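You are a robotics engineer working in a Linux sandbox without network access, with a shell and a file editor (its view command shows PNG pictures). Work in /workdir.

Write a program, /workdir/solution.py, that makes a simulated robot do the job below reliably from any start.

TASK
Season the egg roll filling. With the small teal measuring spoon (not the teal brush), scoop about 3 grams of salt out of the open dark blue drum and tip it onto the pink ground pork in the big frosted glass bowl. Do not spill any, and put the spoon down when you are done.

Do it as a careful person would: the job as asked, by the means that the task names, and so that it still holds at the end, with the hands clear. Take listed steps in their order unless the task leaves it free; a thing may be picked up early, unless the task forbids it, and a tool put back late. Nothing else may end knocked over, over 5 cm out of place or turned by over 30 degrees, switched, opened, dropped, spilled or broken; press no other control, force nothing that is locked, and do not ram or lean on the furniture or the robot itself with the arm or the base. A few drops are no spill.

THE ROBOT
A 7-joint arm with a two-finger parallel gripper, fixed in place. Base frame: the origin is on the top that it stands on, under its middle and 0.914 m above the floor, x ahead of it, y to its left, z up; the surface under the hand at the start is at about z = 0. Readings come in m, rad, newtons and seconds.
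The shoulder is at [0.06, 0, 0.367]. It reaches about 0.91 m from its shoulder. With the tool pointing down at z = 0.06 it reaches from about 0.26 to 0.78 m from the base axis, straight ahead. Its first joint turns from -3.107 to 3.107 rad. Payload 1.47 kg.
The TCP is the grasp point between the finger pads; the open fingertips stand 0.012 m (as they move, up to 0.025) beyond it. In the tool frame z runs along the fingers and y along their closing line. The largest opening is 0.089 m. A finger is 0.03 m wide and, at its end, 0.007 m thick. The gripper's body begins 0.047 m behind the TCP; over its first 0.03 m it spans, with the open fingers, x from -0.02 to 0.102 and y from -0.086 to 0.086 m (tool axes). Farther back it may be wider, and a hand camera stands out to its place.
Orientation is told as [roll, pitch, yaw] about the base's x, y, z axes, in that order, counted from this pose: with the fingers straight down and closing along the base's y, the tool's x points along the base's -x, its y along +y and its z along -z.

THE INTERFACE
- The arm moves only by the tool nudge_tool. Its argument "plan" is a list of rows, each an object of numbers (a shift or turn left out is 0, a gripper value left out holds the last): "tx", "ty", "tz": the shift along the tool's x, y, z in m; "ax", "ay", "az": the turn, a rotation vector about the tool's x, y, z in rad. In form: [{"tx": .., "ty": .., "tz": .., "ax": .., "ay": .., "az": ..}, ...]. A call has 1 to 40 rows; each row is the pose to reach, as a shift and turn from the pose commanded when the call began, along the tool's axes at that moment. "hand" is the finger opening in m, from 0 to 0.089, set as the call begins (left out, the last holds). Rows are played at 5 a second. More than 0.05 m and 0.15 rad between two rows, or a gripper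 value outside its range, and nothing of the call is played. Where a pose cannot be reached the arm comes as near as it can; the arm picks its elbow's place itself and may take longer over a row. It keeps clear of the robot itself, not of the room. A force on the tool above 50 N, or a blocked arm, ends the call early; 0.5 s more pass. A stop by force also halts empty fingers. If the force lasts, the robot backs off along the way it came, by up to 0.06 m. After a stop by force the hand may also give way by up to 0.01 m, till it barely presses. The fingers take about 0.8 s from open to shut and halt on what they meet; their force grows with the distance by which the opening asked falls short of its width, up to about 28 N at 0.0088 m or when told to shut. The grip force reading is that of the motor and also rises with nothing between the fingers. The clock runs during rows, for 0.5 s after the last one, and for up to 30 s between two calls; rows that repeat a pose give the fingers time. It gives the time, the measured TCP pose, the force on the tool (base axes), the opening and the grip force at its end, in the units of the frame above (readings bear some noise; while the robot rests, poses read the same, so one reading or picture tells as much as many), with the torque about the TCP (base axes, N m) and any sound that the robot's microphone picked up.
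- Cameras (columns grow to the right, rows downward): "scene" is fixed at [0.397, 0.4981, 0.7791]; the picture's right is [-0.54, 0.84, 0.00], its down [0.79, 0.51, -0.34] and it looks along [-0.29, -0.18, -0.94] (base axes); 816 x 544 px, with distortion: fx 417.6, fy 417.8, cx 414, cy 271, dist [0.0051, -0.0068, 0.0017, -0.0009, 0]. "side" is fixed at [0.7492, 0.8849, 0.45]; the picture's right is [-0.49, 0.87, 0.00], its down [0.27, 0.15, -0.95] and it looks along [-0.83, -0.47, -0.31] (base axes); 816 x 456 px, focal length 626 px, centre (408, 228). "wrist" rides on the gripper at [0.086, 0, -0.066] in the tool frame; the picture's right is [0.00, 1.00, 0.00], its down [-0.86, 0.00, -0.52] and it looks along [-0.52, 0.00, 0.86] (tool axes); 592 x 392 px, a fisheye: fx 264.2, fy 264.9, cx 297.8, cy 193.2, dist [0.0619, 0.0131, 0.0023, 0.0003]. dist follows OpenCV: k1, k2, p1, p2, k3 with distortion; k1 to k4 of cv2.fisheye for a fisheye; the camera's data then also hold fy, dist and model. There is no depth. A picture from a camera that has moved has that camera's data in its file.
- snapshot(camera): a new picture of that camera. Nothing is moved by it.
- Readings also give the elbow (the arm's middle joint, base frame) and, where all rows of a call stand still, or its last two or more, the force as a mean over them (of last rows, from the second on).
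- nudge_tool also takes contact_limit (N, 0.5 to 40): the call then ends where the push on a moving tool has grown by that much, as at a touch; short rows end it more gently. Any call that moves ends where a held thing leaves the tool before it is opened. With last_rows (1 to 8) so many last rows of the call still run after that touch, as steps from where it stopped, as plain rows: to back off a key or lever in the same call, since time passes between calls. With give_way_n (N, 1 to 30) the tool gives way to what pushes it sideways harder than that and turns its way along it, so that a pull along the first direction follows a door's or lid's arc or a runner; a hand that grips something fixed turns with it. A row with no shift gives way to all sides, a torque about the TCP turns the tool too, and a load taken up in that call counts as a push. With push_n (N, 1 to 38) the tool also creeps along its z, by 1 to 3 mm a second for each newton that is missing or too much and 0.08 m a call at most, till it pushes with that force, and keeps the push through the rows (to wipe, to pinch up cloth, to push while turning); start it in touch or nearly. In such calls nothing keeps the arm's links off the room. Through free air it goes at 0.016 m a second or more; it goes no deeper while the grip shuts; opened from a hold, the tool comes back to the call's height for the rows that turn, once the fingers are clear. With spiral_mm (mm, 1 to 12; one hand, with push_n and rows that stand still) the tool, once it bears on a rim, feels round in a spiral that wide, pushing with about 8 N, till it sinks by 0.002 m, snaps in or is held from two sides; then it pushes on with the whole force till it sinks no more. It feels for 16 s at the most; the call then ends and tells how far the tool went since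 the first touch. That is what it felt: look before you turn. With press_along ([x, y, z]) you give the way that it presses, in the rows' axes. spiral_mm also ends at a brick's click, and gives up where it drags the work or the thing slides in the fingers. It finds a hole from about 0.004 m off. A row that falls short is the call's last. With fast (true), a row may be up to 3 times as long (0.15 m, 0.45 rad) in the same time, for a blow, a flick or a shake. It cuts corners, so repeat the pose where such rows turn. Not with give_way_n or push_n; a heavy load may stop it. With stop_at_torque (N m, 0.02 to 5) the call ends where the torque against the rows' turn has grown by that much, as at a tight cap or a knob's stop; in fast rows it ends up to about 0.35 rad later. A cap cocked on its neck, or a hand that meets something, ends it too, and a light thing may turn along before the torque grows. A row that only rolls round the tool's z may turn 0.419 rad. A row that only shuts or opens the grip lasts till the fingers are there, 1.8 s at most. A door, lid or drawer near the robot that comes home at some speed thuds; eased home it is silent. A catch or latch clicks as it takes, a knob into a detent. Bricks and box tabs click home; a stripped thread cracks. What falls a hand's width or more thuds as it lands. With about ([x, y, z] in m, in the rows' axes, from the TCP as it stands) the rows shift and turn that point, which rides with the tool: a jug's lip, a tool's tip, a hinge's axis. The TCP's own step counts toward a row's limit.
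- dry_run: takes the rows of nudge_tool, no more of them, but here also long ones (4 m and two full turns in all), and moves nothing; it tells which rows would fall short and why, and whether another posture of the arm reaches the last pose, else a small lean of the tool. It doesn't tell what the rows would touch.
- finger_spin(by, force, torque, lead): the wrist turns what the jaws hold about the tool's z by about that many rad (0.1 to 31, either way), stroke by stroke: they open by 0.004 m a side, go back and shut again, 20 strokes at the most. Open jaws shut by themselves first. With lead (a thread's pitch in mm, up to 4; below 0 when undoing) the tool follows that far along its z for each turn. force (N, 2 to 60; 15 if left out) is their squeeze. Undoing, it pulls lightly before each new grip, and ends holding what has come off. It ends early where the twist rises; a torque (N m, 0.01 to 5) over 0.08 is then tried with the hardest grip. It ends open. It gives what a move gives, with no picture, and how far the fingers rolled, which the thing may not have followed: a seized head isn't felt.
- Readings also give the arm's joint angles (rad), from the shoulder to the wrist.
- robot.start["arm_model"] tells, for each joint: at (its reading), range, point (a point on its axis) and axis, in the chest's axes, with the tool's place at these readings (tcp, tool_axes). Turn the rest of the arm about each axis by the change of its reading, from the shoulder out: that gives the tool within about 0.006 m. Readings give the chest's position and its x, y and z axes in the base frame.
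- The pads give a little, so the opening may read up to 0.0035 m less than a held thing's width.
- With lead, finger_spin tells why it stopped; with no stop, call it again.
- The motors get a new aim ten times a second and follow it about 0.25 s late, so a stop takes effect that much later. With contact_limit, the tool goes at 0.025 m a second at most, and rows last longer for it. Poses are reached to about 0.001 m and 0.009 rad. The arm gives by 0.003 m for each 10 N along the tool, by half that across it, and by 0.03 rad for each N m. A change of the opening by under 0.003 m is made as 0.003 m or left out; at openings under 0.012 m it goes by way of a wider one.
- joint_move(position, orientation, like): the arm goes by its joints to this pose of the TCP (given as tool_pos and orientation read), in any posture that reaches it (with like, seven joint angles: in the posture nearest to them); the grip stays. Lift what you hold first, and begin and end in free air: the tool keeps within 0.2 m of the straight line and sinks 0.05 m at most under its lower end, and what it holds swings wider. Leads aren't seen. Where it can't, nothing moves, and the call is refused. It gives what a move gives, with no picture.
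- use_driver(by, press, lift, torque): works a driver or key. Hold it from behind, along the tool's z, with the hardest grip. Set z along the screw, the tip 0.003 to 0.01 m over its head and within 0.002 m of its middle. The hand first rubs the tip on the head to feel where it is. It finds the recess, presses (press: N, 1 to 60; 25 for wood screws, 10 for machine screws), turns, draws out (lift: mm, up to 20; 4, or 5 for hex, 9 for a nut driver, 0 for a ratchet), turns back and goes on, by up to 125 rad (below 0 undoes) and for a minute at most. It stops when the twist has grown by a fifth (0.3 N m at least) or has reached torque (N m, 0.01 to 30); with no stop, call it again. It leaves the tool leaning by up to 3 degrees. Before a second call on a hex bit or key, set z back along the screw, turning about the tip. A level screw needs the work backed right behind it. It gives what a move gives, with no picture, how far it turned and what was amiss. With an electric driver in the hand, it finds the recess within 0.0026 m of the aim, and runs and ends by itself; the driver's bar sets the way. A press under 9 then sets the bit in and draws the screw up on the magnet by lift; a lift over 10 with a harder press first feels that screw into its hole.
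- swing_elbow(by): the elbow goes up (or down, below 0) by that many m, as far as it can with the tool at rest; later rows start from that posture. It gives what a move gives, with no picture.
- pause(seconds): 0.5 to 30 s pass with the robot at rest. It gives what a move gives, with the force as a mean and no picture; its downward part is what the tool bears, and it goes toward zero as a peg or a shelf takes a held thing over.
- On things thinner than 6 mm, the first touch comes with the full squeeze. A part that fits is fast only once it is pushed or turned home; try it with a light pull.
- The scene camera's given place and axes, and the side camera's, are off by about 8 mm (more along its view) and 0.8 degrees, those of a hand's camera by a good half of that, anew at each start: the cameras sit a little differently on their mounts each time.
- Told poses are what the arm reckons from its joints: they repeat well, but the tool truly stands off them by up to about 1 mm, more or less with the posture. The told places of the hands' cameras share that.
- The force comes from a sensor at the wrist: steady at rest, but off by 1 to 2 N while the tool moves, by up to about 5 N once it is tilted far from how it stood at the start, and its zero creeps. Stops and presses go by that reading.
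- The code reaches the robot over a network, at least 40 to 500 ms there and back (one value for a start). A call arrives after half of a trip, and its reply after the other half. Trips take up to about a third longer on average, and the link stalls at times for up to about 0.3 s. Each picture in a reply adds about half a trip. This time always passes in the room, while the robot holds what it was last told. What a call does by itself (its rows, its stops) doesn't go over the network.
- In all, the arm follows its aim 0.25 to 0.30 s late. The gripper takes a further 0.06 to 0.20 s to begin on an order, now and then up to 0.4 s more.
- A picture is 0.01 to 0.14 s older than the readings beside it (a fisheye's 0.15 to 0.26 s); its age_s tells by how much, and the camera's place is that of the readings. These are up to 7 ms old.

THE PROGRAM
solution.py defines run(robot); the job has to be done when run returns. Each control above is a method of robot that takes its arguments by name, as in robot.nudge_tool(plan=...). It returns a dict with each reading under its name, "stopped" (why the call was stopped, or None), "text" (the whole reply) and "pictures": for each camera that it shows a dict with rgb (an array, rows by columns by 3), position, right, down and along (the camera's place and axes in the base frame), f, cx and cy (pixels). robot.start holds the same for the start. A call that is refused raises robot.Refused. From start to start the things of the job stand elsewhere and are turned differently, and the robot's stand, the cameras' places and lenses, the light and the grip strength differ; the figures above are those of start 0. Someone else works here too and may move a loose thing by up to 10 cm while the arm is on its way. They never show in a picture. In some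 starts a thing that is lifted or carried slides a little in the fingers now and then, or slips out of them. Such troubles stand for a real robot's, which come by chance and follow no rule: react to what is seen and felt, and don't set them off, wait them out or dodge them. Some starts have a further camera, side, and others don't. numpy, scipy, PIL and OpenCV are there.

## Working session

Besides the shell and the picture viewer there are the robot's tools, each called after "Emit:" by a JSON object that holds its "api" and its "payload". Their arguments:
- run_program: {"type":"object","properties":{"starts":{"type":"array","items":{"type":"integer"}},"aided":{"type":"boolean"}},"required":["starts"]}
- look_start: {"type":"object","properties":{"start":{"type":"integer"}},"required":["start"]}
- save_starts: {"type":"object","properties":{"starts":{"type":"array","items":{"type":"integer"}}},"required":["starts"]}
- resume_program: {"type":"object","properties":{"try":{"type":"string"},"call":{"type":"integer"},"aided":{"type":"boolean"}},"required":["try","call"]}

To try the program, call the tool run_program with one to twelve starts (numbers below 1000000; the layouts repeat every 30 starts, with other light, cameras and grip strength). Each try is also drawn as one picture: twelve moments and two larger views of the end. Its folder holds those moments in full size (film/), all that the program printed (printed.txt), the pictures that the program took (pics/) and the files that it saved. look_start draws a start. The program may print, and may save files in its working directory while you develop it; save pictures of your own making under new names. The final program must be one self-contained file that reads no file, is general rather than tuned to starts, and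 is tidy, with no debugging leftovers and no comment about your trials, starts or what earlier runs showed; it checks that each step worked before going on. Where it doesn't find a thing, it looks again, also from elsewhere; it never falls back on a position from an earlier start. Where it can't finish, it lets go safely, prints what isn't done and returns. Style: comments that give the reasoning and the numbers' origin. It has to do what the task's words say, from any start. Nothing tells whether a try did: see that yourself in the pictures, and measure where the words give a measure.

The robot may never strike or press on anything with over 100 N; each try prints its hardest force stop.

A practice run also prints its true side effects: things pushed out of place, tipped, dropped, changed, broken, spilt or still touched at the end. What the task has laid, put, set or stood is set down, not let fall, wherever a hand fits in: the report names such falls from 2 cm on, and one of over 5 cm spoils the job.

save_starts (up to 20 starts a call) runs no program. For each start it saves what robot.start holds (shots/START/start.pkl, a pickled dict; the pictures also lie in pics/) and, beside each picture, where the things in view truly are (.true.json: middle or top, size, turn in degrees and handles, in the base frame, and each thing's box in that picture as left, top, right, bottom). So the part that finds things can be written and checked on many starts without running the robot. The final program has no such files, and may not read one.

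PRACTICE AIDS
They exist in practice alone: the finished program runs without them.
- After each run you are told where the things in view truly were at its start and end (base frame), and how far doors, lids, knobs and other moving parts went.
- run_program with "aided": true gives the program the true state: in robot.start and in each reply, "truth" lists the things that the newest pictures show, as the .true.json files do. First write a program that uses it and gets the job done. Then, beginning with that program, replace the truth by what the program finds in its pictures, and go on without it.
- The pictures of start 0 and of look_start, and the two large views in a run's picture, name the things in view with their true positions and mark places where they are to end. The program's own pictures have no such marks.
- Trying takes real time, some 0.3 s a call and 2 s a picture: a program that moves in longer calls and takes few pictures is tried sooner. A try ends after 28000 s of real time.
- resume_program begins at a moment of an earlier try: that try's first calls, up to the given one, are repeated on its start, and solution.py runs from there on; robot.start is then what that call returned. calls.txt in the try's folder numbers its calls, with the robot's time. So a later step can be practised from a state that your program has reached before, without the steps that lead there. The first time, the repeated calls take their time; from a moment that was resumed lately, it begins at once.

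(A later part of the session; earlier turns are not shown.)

View /workdir/v/a.png

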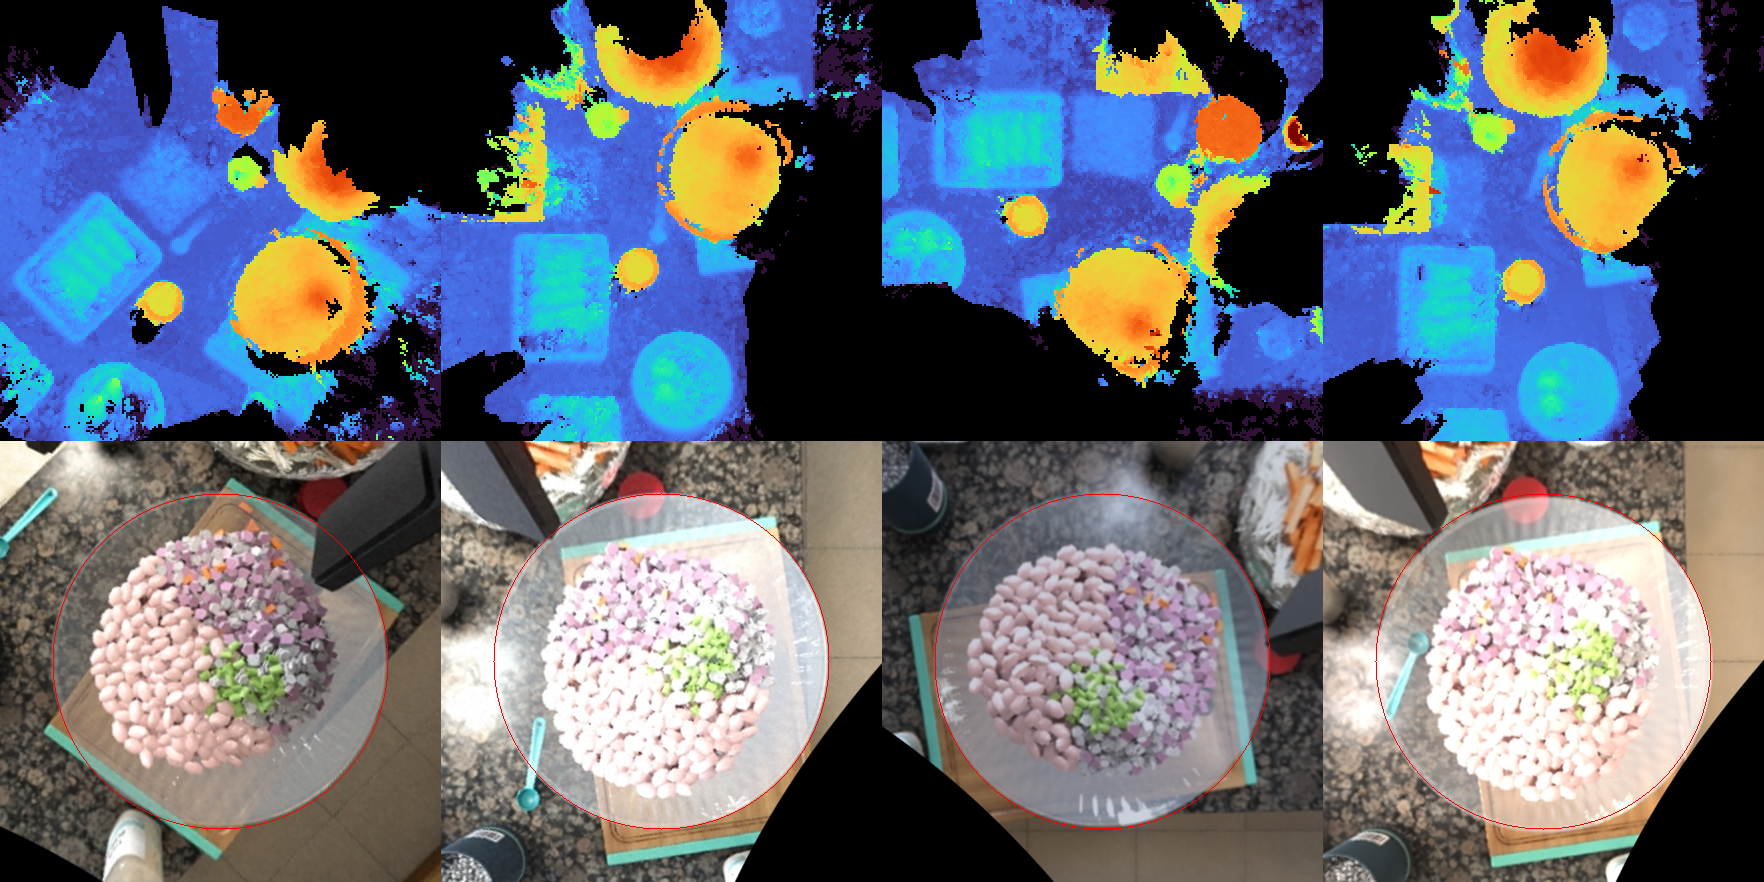

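```bash
cd /workdir && ls && for f in src/*.py; do echo "=== $f"; cat $f; done
```

```text
base.py
built.py
cam.py
dev.py
e1.py
e2.py
e3.py
e4.py
e5.py
e6.py
e7.py
kin.py
mont.py
pics
runs
shots
solution.py
sp.py
src
start0
summ.py
t.py
v
=== src/a_head.py
import cv2
import numpy as np
from scipy import ndimage
from scipy.optimize import least_squares
from scipy.spatial.transform import Rotation

rad = np.radians
UP = np.array([0.0, 0.0, 1.0])
=== src/b_geom.py


class Trouble(Exception):
    """A step of the job failed in a way that trying again has not mended."""


# ------------------------------------------------------------------ geometry

class Pose:
    """A place p and axes R (as columns); a @ b is b given in the frame of a."""

    def __init__(self, p, R):
        self.p, self.R = np.asarray(p, float), np.asarray(R, float)

    def __matmul__(self, other):
        return Pose(self.p + self.R @ other.p, self.R @ other.R)

    def inv(self):
        return Pose(-self.R.T @ self.p, self.R.T)

    def apply(self, points):
        return np.asarray(points, float) @ self.R.T + self.p

    def shifted(self, by):
        return Pose(self.p + by, self.R)

    def at_height(self, z):
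        return Pose([self.p[0], self.p[1], z], self.R)


def turn(vector):
    return Rotation.from_rotvec(vector).as_matrix()


def turn_vector(R):
    return Rotation.from_matrix(R).as_rotvec()


def heading(azimuth):
    return np.array([np.cos(azimuth), np.sin(azimuth), 0.0])


def azimuth_of(v):
    return np.arctan2(v[1], v[0])


def wrap(angle):
    return (angle + np.pi) % (2 * np.pi) - np.pi


def level(xy, z):
    return np.array([xy[0], xy[1], z], float)


def apart(a, b):
    """Distance of two places as seen from above."""
    return float(np.hypot(a[0] - b[0], a[1] - b[1]))


def spoon_axes(azimuth, dip=0.0, roll=0.0):
    """x runs from the handle to the cup and dips below level; z is the way the cup opens."""
    return turn(UP * azimuth) @ turn([0, dip, 0]) @ turn([roll, 0, 0])


def tool_axes(azimuth, lean=0.0, roll=0.0):
    """Fingers down with the camera towards the azimuth; a lean points the fingers that way."""
    return turn(UP * azimuth) @ turn([roll, 0, 0]) @ turn([0, -lean, 0]) @ np.diag([1.0, -1, -1])


def fill_in(poses, step, turn_step):
    """The poses after the first, with as many between them as the two step sizes ask for."""
    dense = []
    for a, b in zip(poses, poses[1:]):
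        swing = turn_vector(a.R.T @ b.R)
        n = max(1, int(np.ceil(max(np.linalg.norm(b.p - a.p) / step, np.linalg.norm(swing) / turn_step))))
        dense += [Pose(a.p + (b.p - a.p) * i / n, a.R @ turn(swing * i / n)) for i in range(1, n + 1)]
    return dense


def plane_grid(centre, half, cell, z):
    """Points of a level square about the centre, indexed [x, y]."""
    steps = np.arange(-round(half / cell), round(half / cell) + 1) * cell
    x, y = np.meshgrid(centre[0] + steps, centre[1] + steps, indexing="ij")
    return np.stack([x, y, np.full_like(x, z)], -1)
=== src/c_arm.py


# ------------------------------------------------------------------ the arm

class Kinematics:
    """The arm's own model, worked on many postures (rows of q) at once."""

    SPARE = 0.10   # rad kept from each joint's stop, as the arm picks its elbow a little otherwise

    def __init__(self, start):
        model = start["arm_model"]
        chest = Pose(start["chest position"], np.array(start["chest axes"]).T)
        self.q0 = np.array(model["at"])
        self.low, self.high = np.array(model["range"]).T
        self.points = chest.apply(model["point"])
        axes = np.array(model["axis"]) @ chest.R.T
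        self.axes = axes / np.linalg.norm(axes, axis=1, keepdims=True)
        self.tool = chest @ Pose(model["tcp"], np.array(model["tool_axes"]).T)
        self.cross = np.array([np.cross(np.eye(3), a) for a in self.axes])
        self.shoulder = self.points[1]

    def forward(self, q):
        """Tool places, tool axes, and each joint's point and axis."""
        R, t = np.tile(np.eye(3), (len(q), 1, 1)), np.zeros((len(q), 3))
        points, axes = [], []
        for i, K in enumerate(self.cross):
            points.append(R @ self.points[i] + t)
            axes.append(R @ self.axes[i])
            angle = (q[:, i] - self.q0[i])[:, None, None]
            R = R @ (np.eye(3) + np.sin(angle) * K + (1 - np.cos(angle)) * (K @ K))
            t = points[-1] - R @ self.points[i]
        return R @ self.tool.p + t, R @ self.tool.R, np.stack(points, 1), np.stack(axes, 1)

    def solve(self, q, p, R, rounds, ease=0.0):
        """Damped least squares from q towards the poses (p, R): postures, and which got there.

        With ease, the spare joint is used to draw the arm to the middle of its ranges."""
        lever = 0.25   # m: makes a turn comparable with a shift
        middle, span = (self.high + self.low) / 2, (self.high - self.low) / 2
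        for i in range(rounds + 1):
            at, axes_now, points, axes = self.forward(q)
            error = np.hstack([p - at, lever * turn_vector(R @ axes_now.transpose(0, 2, 1))])
            size = np.linalg.norm(error, axis=1, keepdims=True)
            if i == rounds:
                return q, size[:, 0] < 0.002
            error *= np.minimum(1, 0.08 / (size + 1e-9))
            J = np.concatenate([np.cross(axes, at[:, None] - points), lever * axes], 2)
            inverse = J @ np.linalg.inv(J.transpose(0, 2, 1) @ J + 1e-4 * np.eye(6))
            pull = -ease * (i < rounds - 3) * ((q - middle) / span) ** 3 * [1, 1, 6, 1, 1, 1, 1]
            error -= np.einsum("nji,nj->ni", J, pull)
            change = np.clip(np.einsum("nji,ni->nj", inverse, error) + pull, -0.4, 0.4)
            q = np.clip(q + change, self.low + self.SPARE, self.high - self.SPARE)

    def seeds(self, place):
        """Elbow-up postures facing the place, with the wrist wound in each of its ways."""
        facing = azimuth_of(place - self.shoulder)
        return np.array([[facing, 0.4, 0, 1.9, fore, 0.9, spin]
                         for fore in (-1.5, 0, 1.5) for spin in (-2.1, 0, 2.1)])

    def trace(self, q, path):
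        """Follows the path from each posture. Gives the postures [pose, start, joint] and how
        freely each start does it: the least distance to a stop in rad, or -1 where it can't."""
        track, good = [], np.ones(len(q), bool)
        for pose in path:
            new, there = self.solve(q, pose.p, pose.R, 3)
            good &= there & (np.abs(new - q).max(1) < 0.6)
            q = new
            track.append(q)
            if not good.any():
                break
        track = np.array(track)
        freedom = np.minimum(track - self.low, self.high - track)
        freedom[..., 3] = np.minimum(freedom[..., 3] + 0.15, track[..., 3] - 0.3)   # 0.3: elbow straight
        return track, np.where(good, freedom.min((0, 2)), -1.0)


class Arm:
    """Moves the tool through poses given in the base frame and keeps the latest readings."""

    FINGERS_DOWN = np.diag([-1.0, 1, -1])   # the tool's axes at orientation zero

    def __init__(self, robot):
        self.robot = robot
        self.reading = robot.start
        self.model = Kinematics(robot.start)

    @property
    def pose(self):
        turned = Rotation.from_euler("xyz", self.reading["orientation"]).as_matrix()
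        return Pose(self.reading["tool_pos"], turned @ self.FINGERS_DOWN)

    @property
    def joints(self):
        return np.array(self.reading["joint angles"])

    @property
    def gap(self):
        return self.reading["finger_gap"]

    def rows(self, poses):
        back = self.pose.inv()
        steps = [back @ pose for pose in poses]
        return [dict(zip(("tx", "ty", "tz", "ax", "ay", "az"), map(float, [*s.p, *turn_vector(s.R)])))
                for s in steps]

    def move(self, poses, step=0.04, turn_step=0.12, **options):
        """Goes through the poses, one step each 0.2 s. Gives why it was stopped, or None."""
        dense = fill_in([self.pose] + list(poses), step, turn_step)
        for first in range(0, len(dense), 40):
            self.reading = self.robot.nudge_tool(plan=self.rows(dense[first:first + 40]), **options)
            if self.reading["stopped"]:
                return self.reading["stopped"]
        return None

    def is_at(self, pose, within=0.005):
        off = self.pose.inv() @ pose
        return np.linalg.norm(off.p) < within and np.linalg.norm(turn_vector(off.R)) < 8 * within

    def can_follow(self, poses):
        """The arm's own word on whether it gets through the poses from where it stands."""
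        dense = fill_in([self.pose] + list(poses), 0.5, 0.8)
        try:
            answer = self.robot.dry_run(plan=self.rows(dense[:40]))
        except self.robot.Refused:
            return False
        return not answer.get("would fall short")

    def swing_to(self, pose, posture):
        """Goes by the joints, high over the counter. Gives whether it got there."""
        turned = Rotation.from_matrix(pose.R @ self.FINGERS_DOWN.T).as_euler("xyz")
        try:
            self.reading = self.robot.joint_move(position=pose.p.tolist(), orientation=turned.tolist(),
                                                 like=posture.tolist())
        except self.robot.Refused:
            return False
        return self.is_at(pose, 0.01)

    def set_gap(self, gap):
        self.reading = self.robot.nudge_tool(plan=[{"tx": 0.0}] * 3, hand=gap)
=== src/d_cam.py


# ------------------------------------------------------------------ pictures

class View:
    """A picture with its camera's model; mount corrects the told place of the camera."""

    def __init__(self, picture, mount=None):
        self.rgb = np.ascontiguousarray(picture["rgb"])
        u, _, vt = np.linalg.svd(np.column_stack([picture["right"], picture["down"], picture["along"]]))
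        self.told = Pose(picture["position"], u @ vt)
        self.pose = self.told @ mount if mount else self.told
        self.focal = np.array([picture["f"], picture.get("fy", picture["f"])])
        self.middle = np.array([picture["cx"], picture["cy"]])
        self.fisheye = picture.get("model") == "fisheye"
        self.k = np.array(picture.get("dist", np.zeros(5)), float)
        self.usable = np.ones(self.rgb.shape[:2], np.uint8)
        if self.fisheye:   # the corners beyond the lens's circle are black
            v, u = np.indices(self.usable.shape)
            self.usable[np.hypot(u - self.middle[0], v - self.middle[1]) > 1.08 * self.focal[0]] = 0

    def stretch(self, x):
        """The lens's radial factor at the squared angle (fisheye) or squared tangent x. The
        tangential terms of the fixed cameras are left out: these only tell where to look."""
        return np.polyval([*self.k[3::-1], 1] if self.fisheye else [self.k[4], self.k[1], self.k[0], 1], x)

    def pixels(self, points):
        local = (np.asarray(points, float) - self.pose.p) @ self.pose.R
        side = np.hypot(local[..., 0], local[..., 1]) + 1e-12
        out = np.arctan2(side, local[..., 2])
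        out = out if self.fisheye else np.tan(np.minimum(out, 1.2))
        return local[..., :2] * (out * self.stretch(out ** 2) / side)[..., None] * self.focal + self.middle

    def rays(self, pixels):
        xy = (np.asarray(pixels, float) - self.middle) / self.focal
        seen = np.hypot(xy[..., 0], xy[..., 1]) + 1e-12
        out = seen
        for _ in range(10):
            out = seen / self.stretch(out ** 2)
        out = out if self.fisheye else np.arctan(out)
        return np.concatenate([xy * (np.sin(out) / seen)[..., None], np.cos(out)[..., None]], -1) @ self.pose.R.T

    def on_plane(self, pixels, z):
        rays = self.rays(pixels)
        return self.pose.p + rays * ((z - self.pose.p[2]) / np.minimum(rays[..., 2:], -1e-3))

    def sample(self, points, image=None):
        """The picture (or an image made from it) at a 2-D array of points, and where that is valid."""
        uv = self.pixels(points).astype(np.float32)
        values = cv2.remap(self.rgb if image is None else image, uv, None, cv2.INTER_LINEAR)
        return values, cv2.remap(self.usable, uv, None, cv2.INTER_NEAREST) > 0

    def hide(self, solids, by=9):
        """Marks the outlines of convex solids (the hand, what it holds) as showing nothing."""
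        hidden = np.zeros_like(self.usable)
        for points in solids:
            cv2.fillConvexPoly(hidden, cv2.convexHull(self.pixels(points).astype(np.int32)), 1)
        self.usable[cv2.dilate(hidden, np.ones((2 * by + 1,) * 2, np.uint8)) > 0] = 0

    @property
    def grey(self):
        return cv2.cvtColor(self.rgb, cv2.COLOR_RGB2GRAY)


def counter_matches(views):
    """For each pair of views (i, j), the pixels in both that show the same spots of the counter.

    The views are laid flat on z = 0, where the counter's pattern can differ by a small shift only."""
    cell, half, search = 0.0015, 13, 10
    wide = half + search
    grid = plane_grid(np.mean([view.pose.p for view in views], 0), 0.55, cell, 0.0)
    flats, inner = [], []
    for view in views:
        flat, valid = view.sample(grid, view.grey)
        valid &= np.linalg.norm(grid - view.pose.p, axis=2) < 1.5 * view.pose.p[2]
        flats.append(flat)
        inner.append(ndimage.minimum_filter(valid, 2 * wide + 1, mode="constant")[::20, ::20])
    pairs = []
    for i, j in zip(*np.tril_indices(len(views), -1)):
        spots, shifts = [], []
        for x, y in np.argwhere(inner[i] & inner[j]) * 20:
            fit = cv2.matchTemplate(flats[j][x - wide:x + wide + 1, y - wide:y + wide + 1],
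                                    flats[i][x - half:x + half + 1, y - half:y + half + 1], cv2.TM_CCOEFF_NORMED)
            u, v = np.unravel_index(fit.argmax(), fit.shape)
            if fit[u, v] < 0.8 or not (0 < u < 2 * search and 0 < v < 2 * search):
                continue
            before, after = np.array([fit[u - 1, v], fit[u, v - 1]]), np.array([fit[u + 1, v], fit[u, v + 1]])
            bend = 2 * fit[u, v] - before - after
            if bend.min() > 0.04:   # a sharp peak, not a stretch of some edge
                spots.append(grid[x, y])
                shifts.append([*(np.array([u, v]) - search + (after - before) / (2 * bend)) * cell, 0])
        if spots:
            pairs.append((i, j, views[i].pixels(spots), views[j].pixels(np.add(spots, shifts))))
    return pairs


def align(views, mount, mount_free):
    """Corrects the views' poses till they agree on the counter, and gives the camera's mount.

    Each view may be off by the arm's 1 mm. With mount_free, a common part is fitted too: how
    the camera really sits on the hand, which is told to about 4 mm and 0.5 degrees only."""
    def ground(view, pixels):
        spots = view.on_plane(pixels, 0.0)
        reach = spots - view.pose.p
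        slide = np.eye(3)[:2] - (reach[:, :2] / reach[:, 2:])[..., None] * UP
        swing = np.cross(np.eye(3), reach[:, None]).transpose(0, 2, 1)
        return spots[:, :2], np.concatenate([slide @ view.pose.R, slide @ swing @ view.pose.R], 2)

    n = len(views)
    common = [0.005] * 3 + [0.01] * 3 if mount_free else [1e-6] * 6
    prior = 1 / np.array(([0.0007] * 3 + [0.002] * 3) * n + common) ** 2
    x = np.zeros((n + 1, 6))
    for scales in ((4, 3, 2, 1.5, 1), (1, 0.7, 0.5, 0.4, 0.4, 0.4)):   # mm; raised things drop out
        pairs = counter_matches(views)
        for scale in scales:
            H, g = np.diag(prior), prior * x.ravel()
            for i, j, in_i, in_j in pairs:
                (at_i, slope_i), (at_j, slope_j) = ground(views[i], in_i), ground(views[j], in_j)
                gap = at_i - at_j
                weight = 1 / (1 + (gap ** 2).sum(1) / (scale / 1000) ** 2) ** 2 / 0.001 ** 2
                J = np.concatenate([slope_i, -slope_j, slope_i - slope_j], 2)
                own = np.concatenate([np.arange(6) + 6 * k for k in (i, j, n)])
                H[np.ix_(own, own)] += np.einsum("n,nki,nkj->ij", weight, J, J)
                g[own] += np.einsum("n,nki,nk->i", weight, J, gap)
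            x -= np.linalg.solve(H, g).reshape(-1, 6)
            for view, own in zip(views, x[:n] + x[n]):
                view.pose = view.told @ mount @ Pose(own[:3], turn(own[3:]))
    align.x = x
    return mount @ Pose(x[n, :3], turn(x[n, 3:]))


def stereo_points(a, b):
    """Points of the surfaces that two views show, matched on a common downward image plane."""
    size, focal = 640, 250.0   # px: 52 degrees to each side at about the fisheye's own sharpness
    base = b.pose.p - a.pose.p
    x = base / np.linalg.norm(base)
    y = np.cross(-UP, x) / np.linalg.norm(np.cross(UP, x))
    v, u = (np.indices((size, size)) - size / 2) / focal
    rays = u[..., None] * x + v[..., None] * y + np.cross(x, y)
    (left, valid), (right, valid_right) = (view.sample(view.pose.p + rays) for view in (a, b))
    spread = focal * np.linalg.norm(base)
    least, count = int(spread / a.pose.p[2]) - 5, 80   # from under the counter up to 0.3 m
    matcher = cv2.StereoSGBM_create(least, count, 5, P1=500, P2=3000, disp12MaxDiff=1, uniquenessRatio=8,
                                    speckleWindowSize=60, speckleRange=1, mode=cv2.STEREO_SGBM_MODE_HH)
    pad = ((0, 0), (least + count, 0), (0, 0))   # the matcher skips that many columns
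    shift = matcher.compute(np.pad(left, pad), np.pad(right, pad))[:, least + count:] / 16
    rows, columns = np.indices(shift.shape)
    inner, inner_right = (ndimage.binary_erosion(m, iterations=4) for m in (valid, valid_right))
    valid = inner & (shift > max(least, 1)) & inner_right[rows, np.maximum(columns - shift, 0).astype(int)]
    return a.pose.p + rays[valid] * (spread / shift[valid])[:, None]
=== src/e_hand.py


# ------------------------------------------------------------------ shapes of hand and spoon

def box(x, y, z, spacing=0.011):
    """Points on the faces of a box given by its three ranges."""
    sides = [np.linspace(lo, hi, max(2, int(np.ceil((hi - lo) / spacing)) + 1)) for lo, hi in (x, y, z)]
    points = np.stack(np.meshgrid(*sides, indexing="ij"), -1)
    face = np.ones(points.shape[:3], bool)
    face[1:-1, 1:-1, 1:-1] = False
    return points[face]


def fingertip(gap):
    """How far the fingertips stand beyond the TCP: 0.025 m shut, 0.012 m wide open."""
    return 0.025 - 0.013 * (gap / 0.089) ** 2


def finger_parts(gap):
    """Pad, knuckle and outer link of both fingers in the tool frame, as measured from the side."""
    tip, half = fingertip(gap), gap / 2
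    parts = [box((-0.015, 0.015), (half, half + 0.008), (tip - 0.015, tip), 0.008),
             box((-0.015, 0.015), (half, half + 0.019), (tip - 0.072, tip - 0.015)),
             box((-0.006, 0.006), (half + 0.019, 0.056 + 0.35 * gap), (tip - 0.095, tip - 0.055))]
    return parts + [part * [1, -1, 1] for part in parts]


def body_parts():
    """The rest of the hand in the tool frame: shell, rear box, camera, its bracket, and wrist."""
    around = np.array([heading(a) for a in np.arange(0, 2 * np.pi, np.pi / 10)])
    rounded = np.sign(around) * np.abs(around) ** 0.6
    shell = [rounded * [np.interp(z, (-0.157, -0.047), (0.039, 0.027)), 0.055, 0] + UP * z
             for z in np.linspace(-0.157, -0.047, 10)]
    wrist = [around * 0.043 + UP * z for z in np.arange(-0.27, -0.16, 0.015)]
    camera = box((-0.013, 0.013), (-0.016, 0.016), (-0.014, 0.014)) @ turn([0, rad(31), 0]) + [0.096, 0, -0.083]
    return [np.vstack(shell), box((-0.06, -0.03), (-0.02, 0.02), (-0.13, -0.087)), camera,
            np.linspace([0.04, 0, -0.13], [0.09, 0, -0.098], 6), np.vstack(wrist)]
```

```bash
cd /workdir && cat dev.py && cat e7.py && cat sp.py && cat mont.py && ls runs
```

```text
import glob,json,os,pickle,sys,time,cv2,numpy as np
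from mont import mont
np.set_printoptions(precision=4,suppress=True,linewidth=160)
SRC=''.join(open(f).read() for f in sorted(glob.glob('/workdir/src/[a-z]_*.py')))
open('/workdir/built.py','w').write(SRC)
from built import *
def load(f):
    d=json.load(open(f[:-4]+'.json'));d['rgb']=cv2.imread(f)[...,::-1].copy();return d
def start_of(s): return pickle.load(open(f'/workdir/shots/{s%30}/start.pkl','rb'))
def truth_of(s):
    th={}
    for f in glob.glob(f'/workdir/shots/{s%30}/pics/*.true.json'):
        for t in json.load(open(f))['things']: th[t['name']]=t
    return th
def seat_of(s):
    st=start_of(s)
    class R: start=st
    return Arm(R).pose.inv()@View(st['pictures']['wrist']).told
def wrist_views(run,gap=0.089):
    s=int(run.split('start')[-1]);seat=seat_of(s);out=[]
    for f in sorted(glob.glob(run+'/pics/*_wrist.png')):
        v=View(load(f));v.tool=v.told@seat.inv();v.name=os.path.basename(f)[:3]
        v.hide([v.tool.apply(p) for p in finger_parts(gap)+body_parts()[:1]]);out.append(v)
    return s,out

import pickle
def view_pose(arm,target,offset,swivel,height):
    sh=arm.model.shoulder
    az=azimuth_of(target-sh);r=np.clip(apart(target,sh),0.40,0.66)
    eye=level(sh+r*heading(az),height)
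    lean=rad(17)+np.arctan2((target-eye)@heading(az+swivel),height-0.05)
    R=tool_axes(az+swivel,lean)
    return Pose(eye+offset-R@[0.086,0,-0.066],R)
def run(robot):
    arm=Arm(robot)
    T={t['name']:np.array(t['centre']) for t in robot.start['truth']}
    D=T['salt drum'];B=T['frosted glass bowl'];S=T.get('teal measuring spoon',(D+B)/2)
    arm.move([arm.pose.at_height(0.38)],hand=0.089)
    for k,(tg,sw) in enumerate([(B*0.8+D*0.2,-0.5),(D,0.5),(S,0)]):
        for j in range(3):
            P=view_pose(arm,tg,0.04*heading(j*2.094+k*0.7),sw,0.47)
            if j==0:
                q,ok=arm.model.solve(np.vstack([arm.joints,arm.model.seeds(P.p)]),P.p,P.R,30,0.3)
                q=q[ok];q=q[np.argmin(np.abs(q[:,[2,4,6]]).sum(1))]
                t=arm.reading['t'];g=arm.swing_to(P,q)
                if not g or np.abs(arm.joints-q).max()>0.3: print(g,round(arm.reading['t']-t,1),q.round(2),arm.joints)
            else:
                s=arm.move([P])
                if s or not arm.is_at(P): print('short',s)
            robot.snapshot(camera='wrist')
def spoonR(az,pitch=0.,roll=0.):
    d=np.array([np.cos(az)*np.cos(pitch),np.sin(az)*np.cos(pitch),-np.sin(pitch)])
    l=np.array([-np.sin(az),np.cos(az),0]);R=np.column_stack([d,l,np.cross(d,l)])
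    return R@Rot.from_rotvec([roll,0,0]).as_matrix()
rad=np.radians
def brief(a,tag=''):
    r=a.last;print(tag,r['t'],r['tool_pos'],r['contact_force'],r['ft_torque'],r['finger_gap'],r['grasp_force'])
def pick(a,robot,alpha=30,back=0.075):
    sp=truth(robot.start,'teal measuring spoon')
    az=rad(sp['yaw']+180);d=np.array([np.cos(az),np.sin(az),0])
    B=np.array(sp['centre'])+0.0495*d;B[2]=0.0125
    G=B-back*d;G[2]=0
    R=toolR(az,rad(alpha))
    P=G-R@np.array([-0.013,0,0.024])
    a.go(a.p*[1,1,0]+[0,0,0.33])
    a.go(P+[0,0,0.25],R,hand=0.03)
    a.go(P+[0,0,0.012],R);a.snap(tag='pre')
    a.go(P+[0,0,-0.006],R,step=0.002,contact_limit=3);brief(a,'touch')
    a.go(a.p+[0,0,0.0018],R);brief(a)
    a.hand(0,6);brief(a,'shut');a.snap(tag='shut')
    Rs=spoonR(az,rad(-5))
    a.off=a.R.T@(B-a.p);a.rel=a.R.T@Rs;a.home=(a.p,a.R);print(a.off)
    a.go(a.p+[0,0,0.2]);a.snap(tag='lift');brief(a)
def held(a,B,Rs):
    R=Rs@a.rel.T;return np.array(B)-R@a.off,R
def refit(a):
    r=a.r.snapshot(camera='wrist');sp=truth(r,'teal measuring spoon')
    Rs=a.R@a.rel
    B=np.array(sp['centre'])+Rs@[0.0495,0,0.0055]
    o=a.R.T@(B-a.p);print('refit',a.off.round(4),o.round(4));a.off=o
def scoop(a,D,az,ws,snap=False):
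    d=np.array([np.cos(az),np.sin(az),0])
    W=lambda r,z,t:held(a,D+r*d+[0,0,z],spoonR(az,rad(t)))
    a.path([W(ws[0][0],0.16,ws[0][2])]);refit(a)
    a.path([W(*ws[0])])
    if snap:
        for w in ws[1:]: a.path([W(*w)],step=0.005,astep=0.05);brief(a,w);a.snap(tag=w)
    else:
        a.path([W(*w) for w in ws[1:]],step=0.005,astep=0.05);brief(a);a.snap(tag='full')
import sys,cv2,numpy as np
def mont(files,out,cols,scale=1.0,labels=None):
    ims=[cv2.imread(f) if isinstance(f,str) else f for f in files]
    ims=[cv2.resize(i,None,fx=scale,fy=scale,interpolation=cv2.INTER_AREA if scale<1 else cv2.INTER_CUBIC) for i in ims]
    h=max(i.shape[0] for i in ims);w=max(i.shape[1] for i in ims)
    rows=(len(ims)+cols-1)//cols
    M=np.zeros((rows*h,cols*w,3),np.uint8)
    for k,i in enumerate(ims):
        i=i.copy()
        if labels: cv2.putText(i,str(labels[k]),(5,20),0,0.6,(0,255,255),2)
        M[k//cols*h:k//cols*h+i.shape[0],k%cols*w:k%cols*w+i.shape[1]]=i
    cv2.imwrite(out,M)
003_start0
004_start0
005_start21
006_start8
007_start8
008_start38
009_start38
010_start38
011_start14
011_start15
011_start23
011_start5
```

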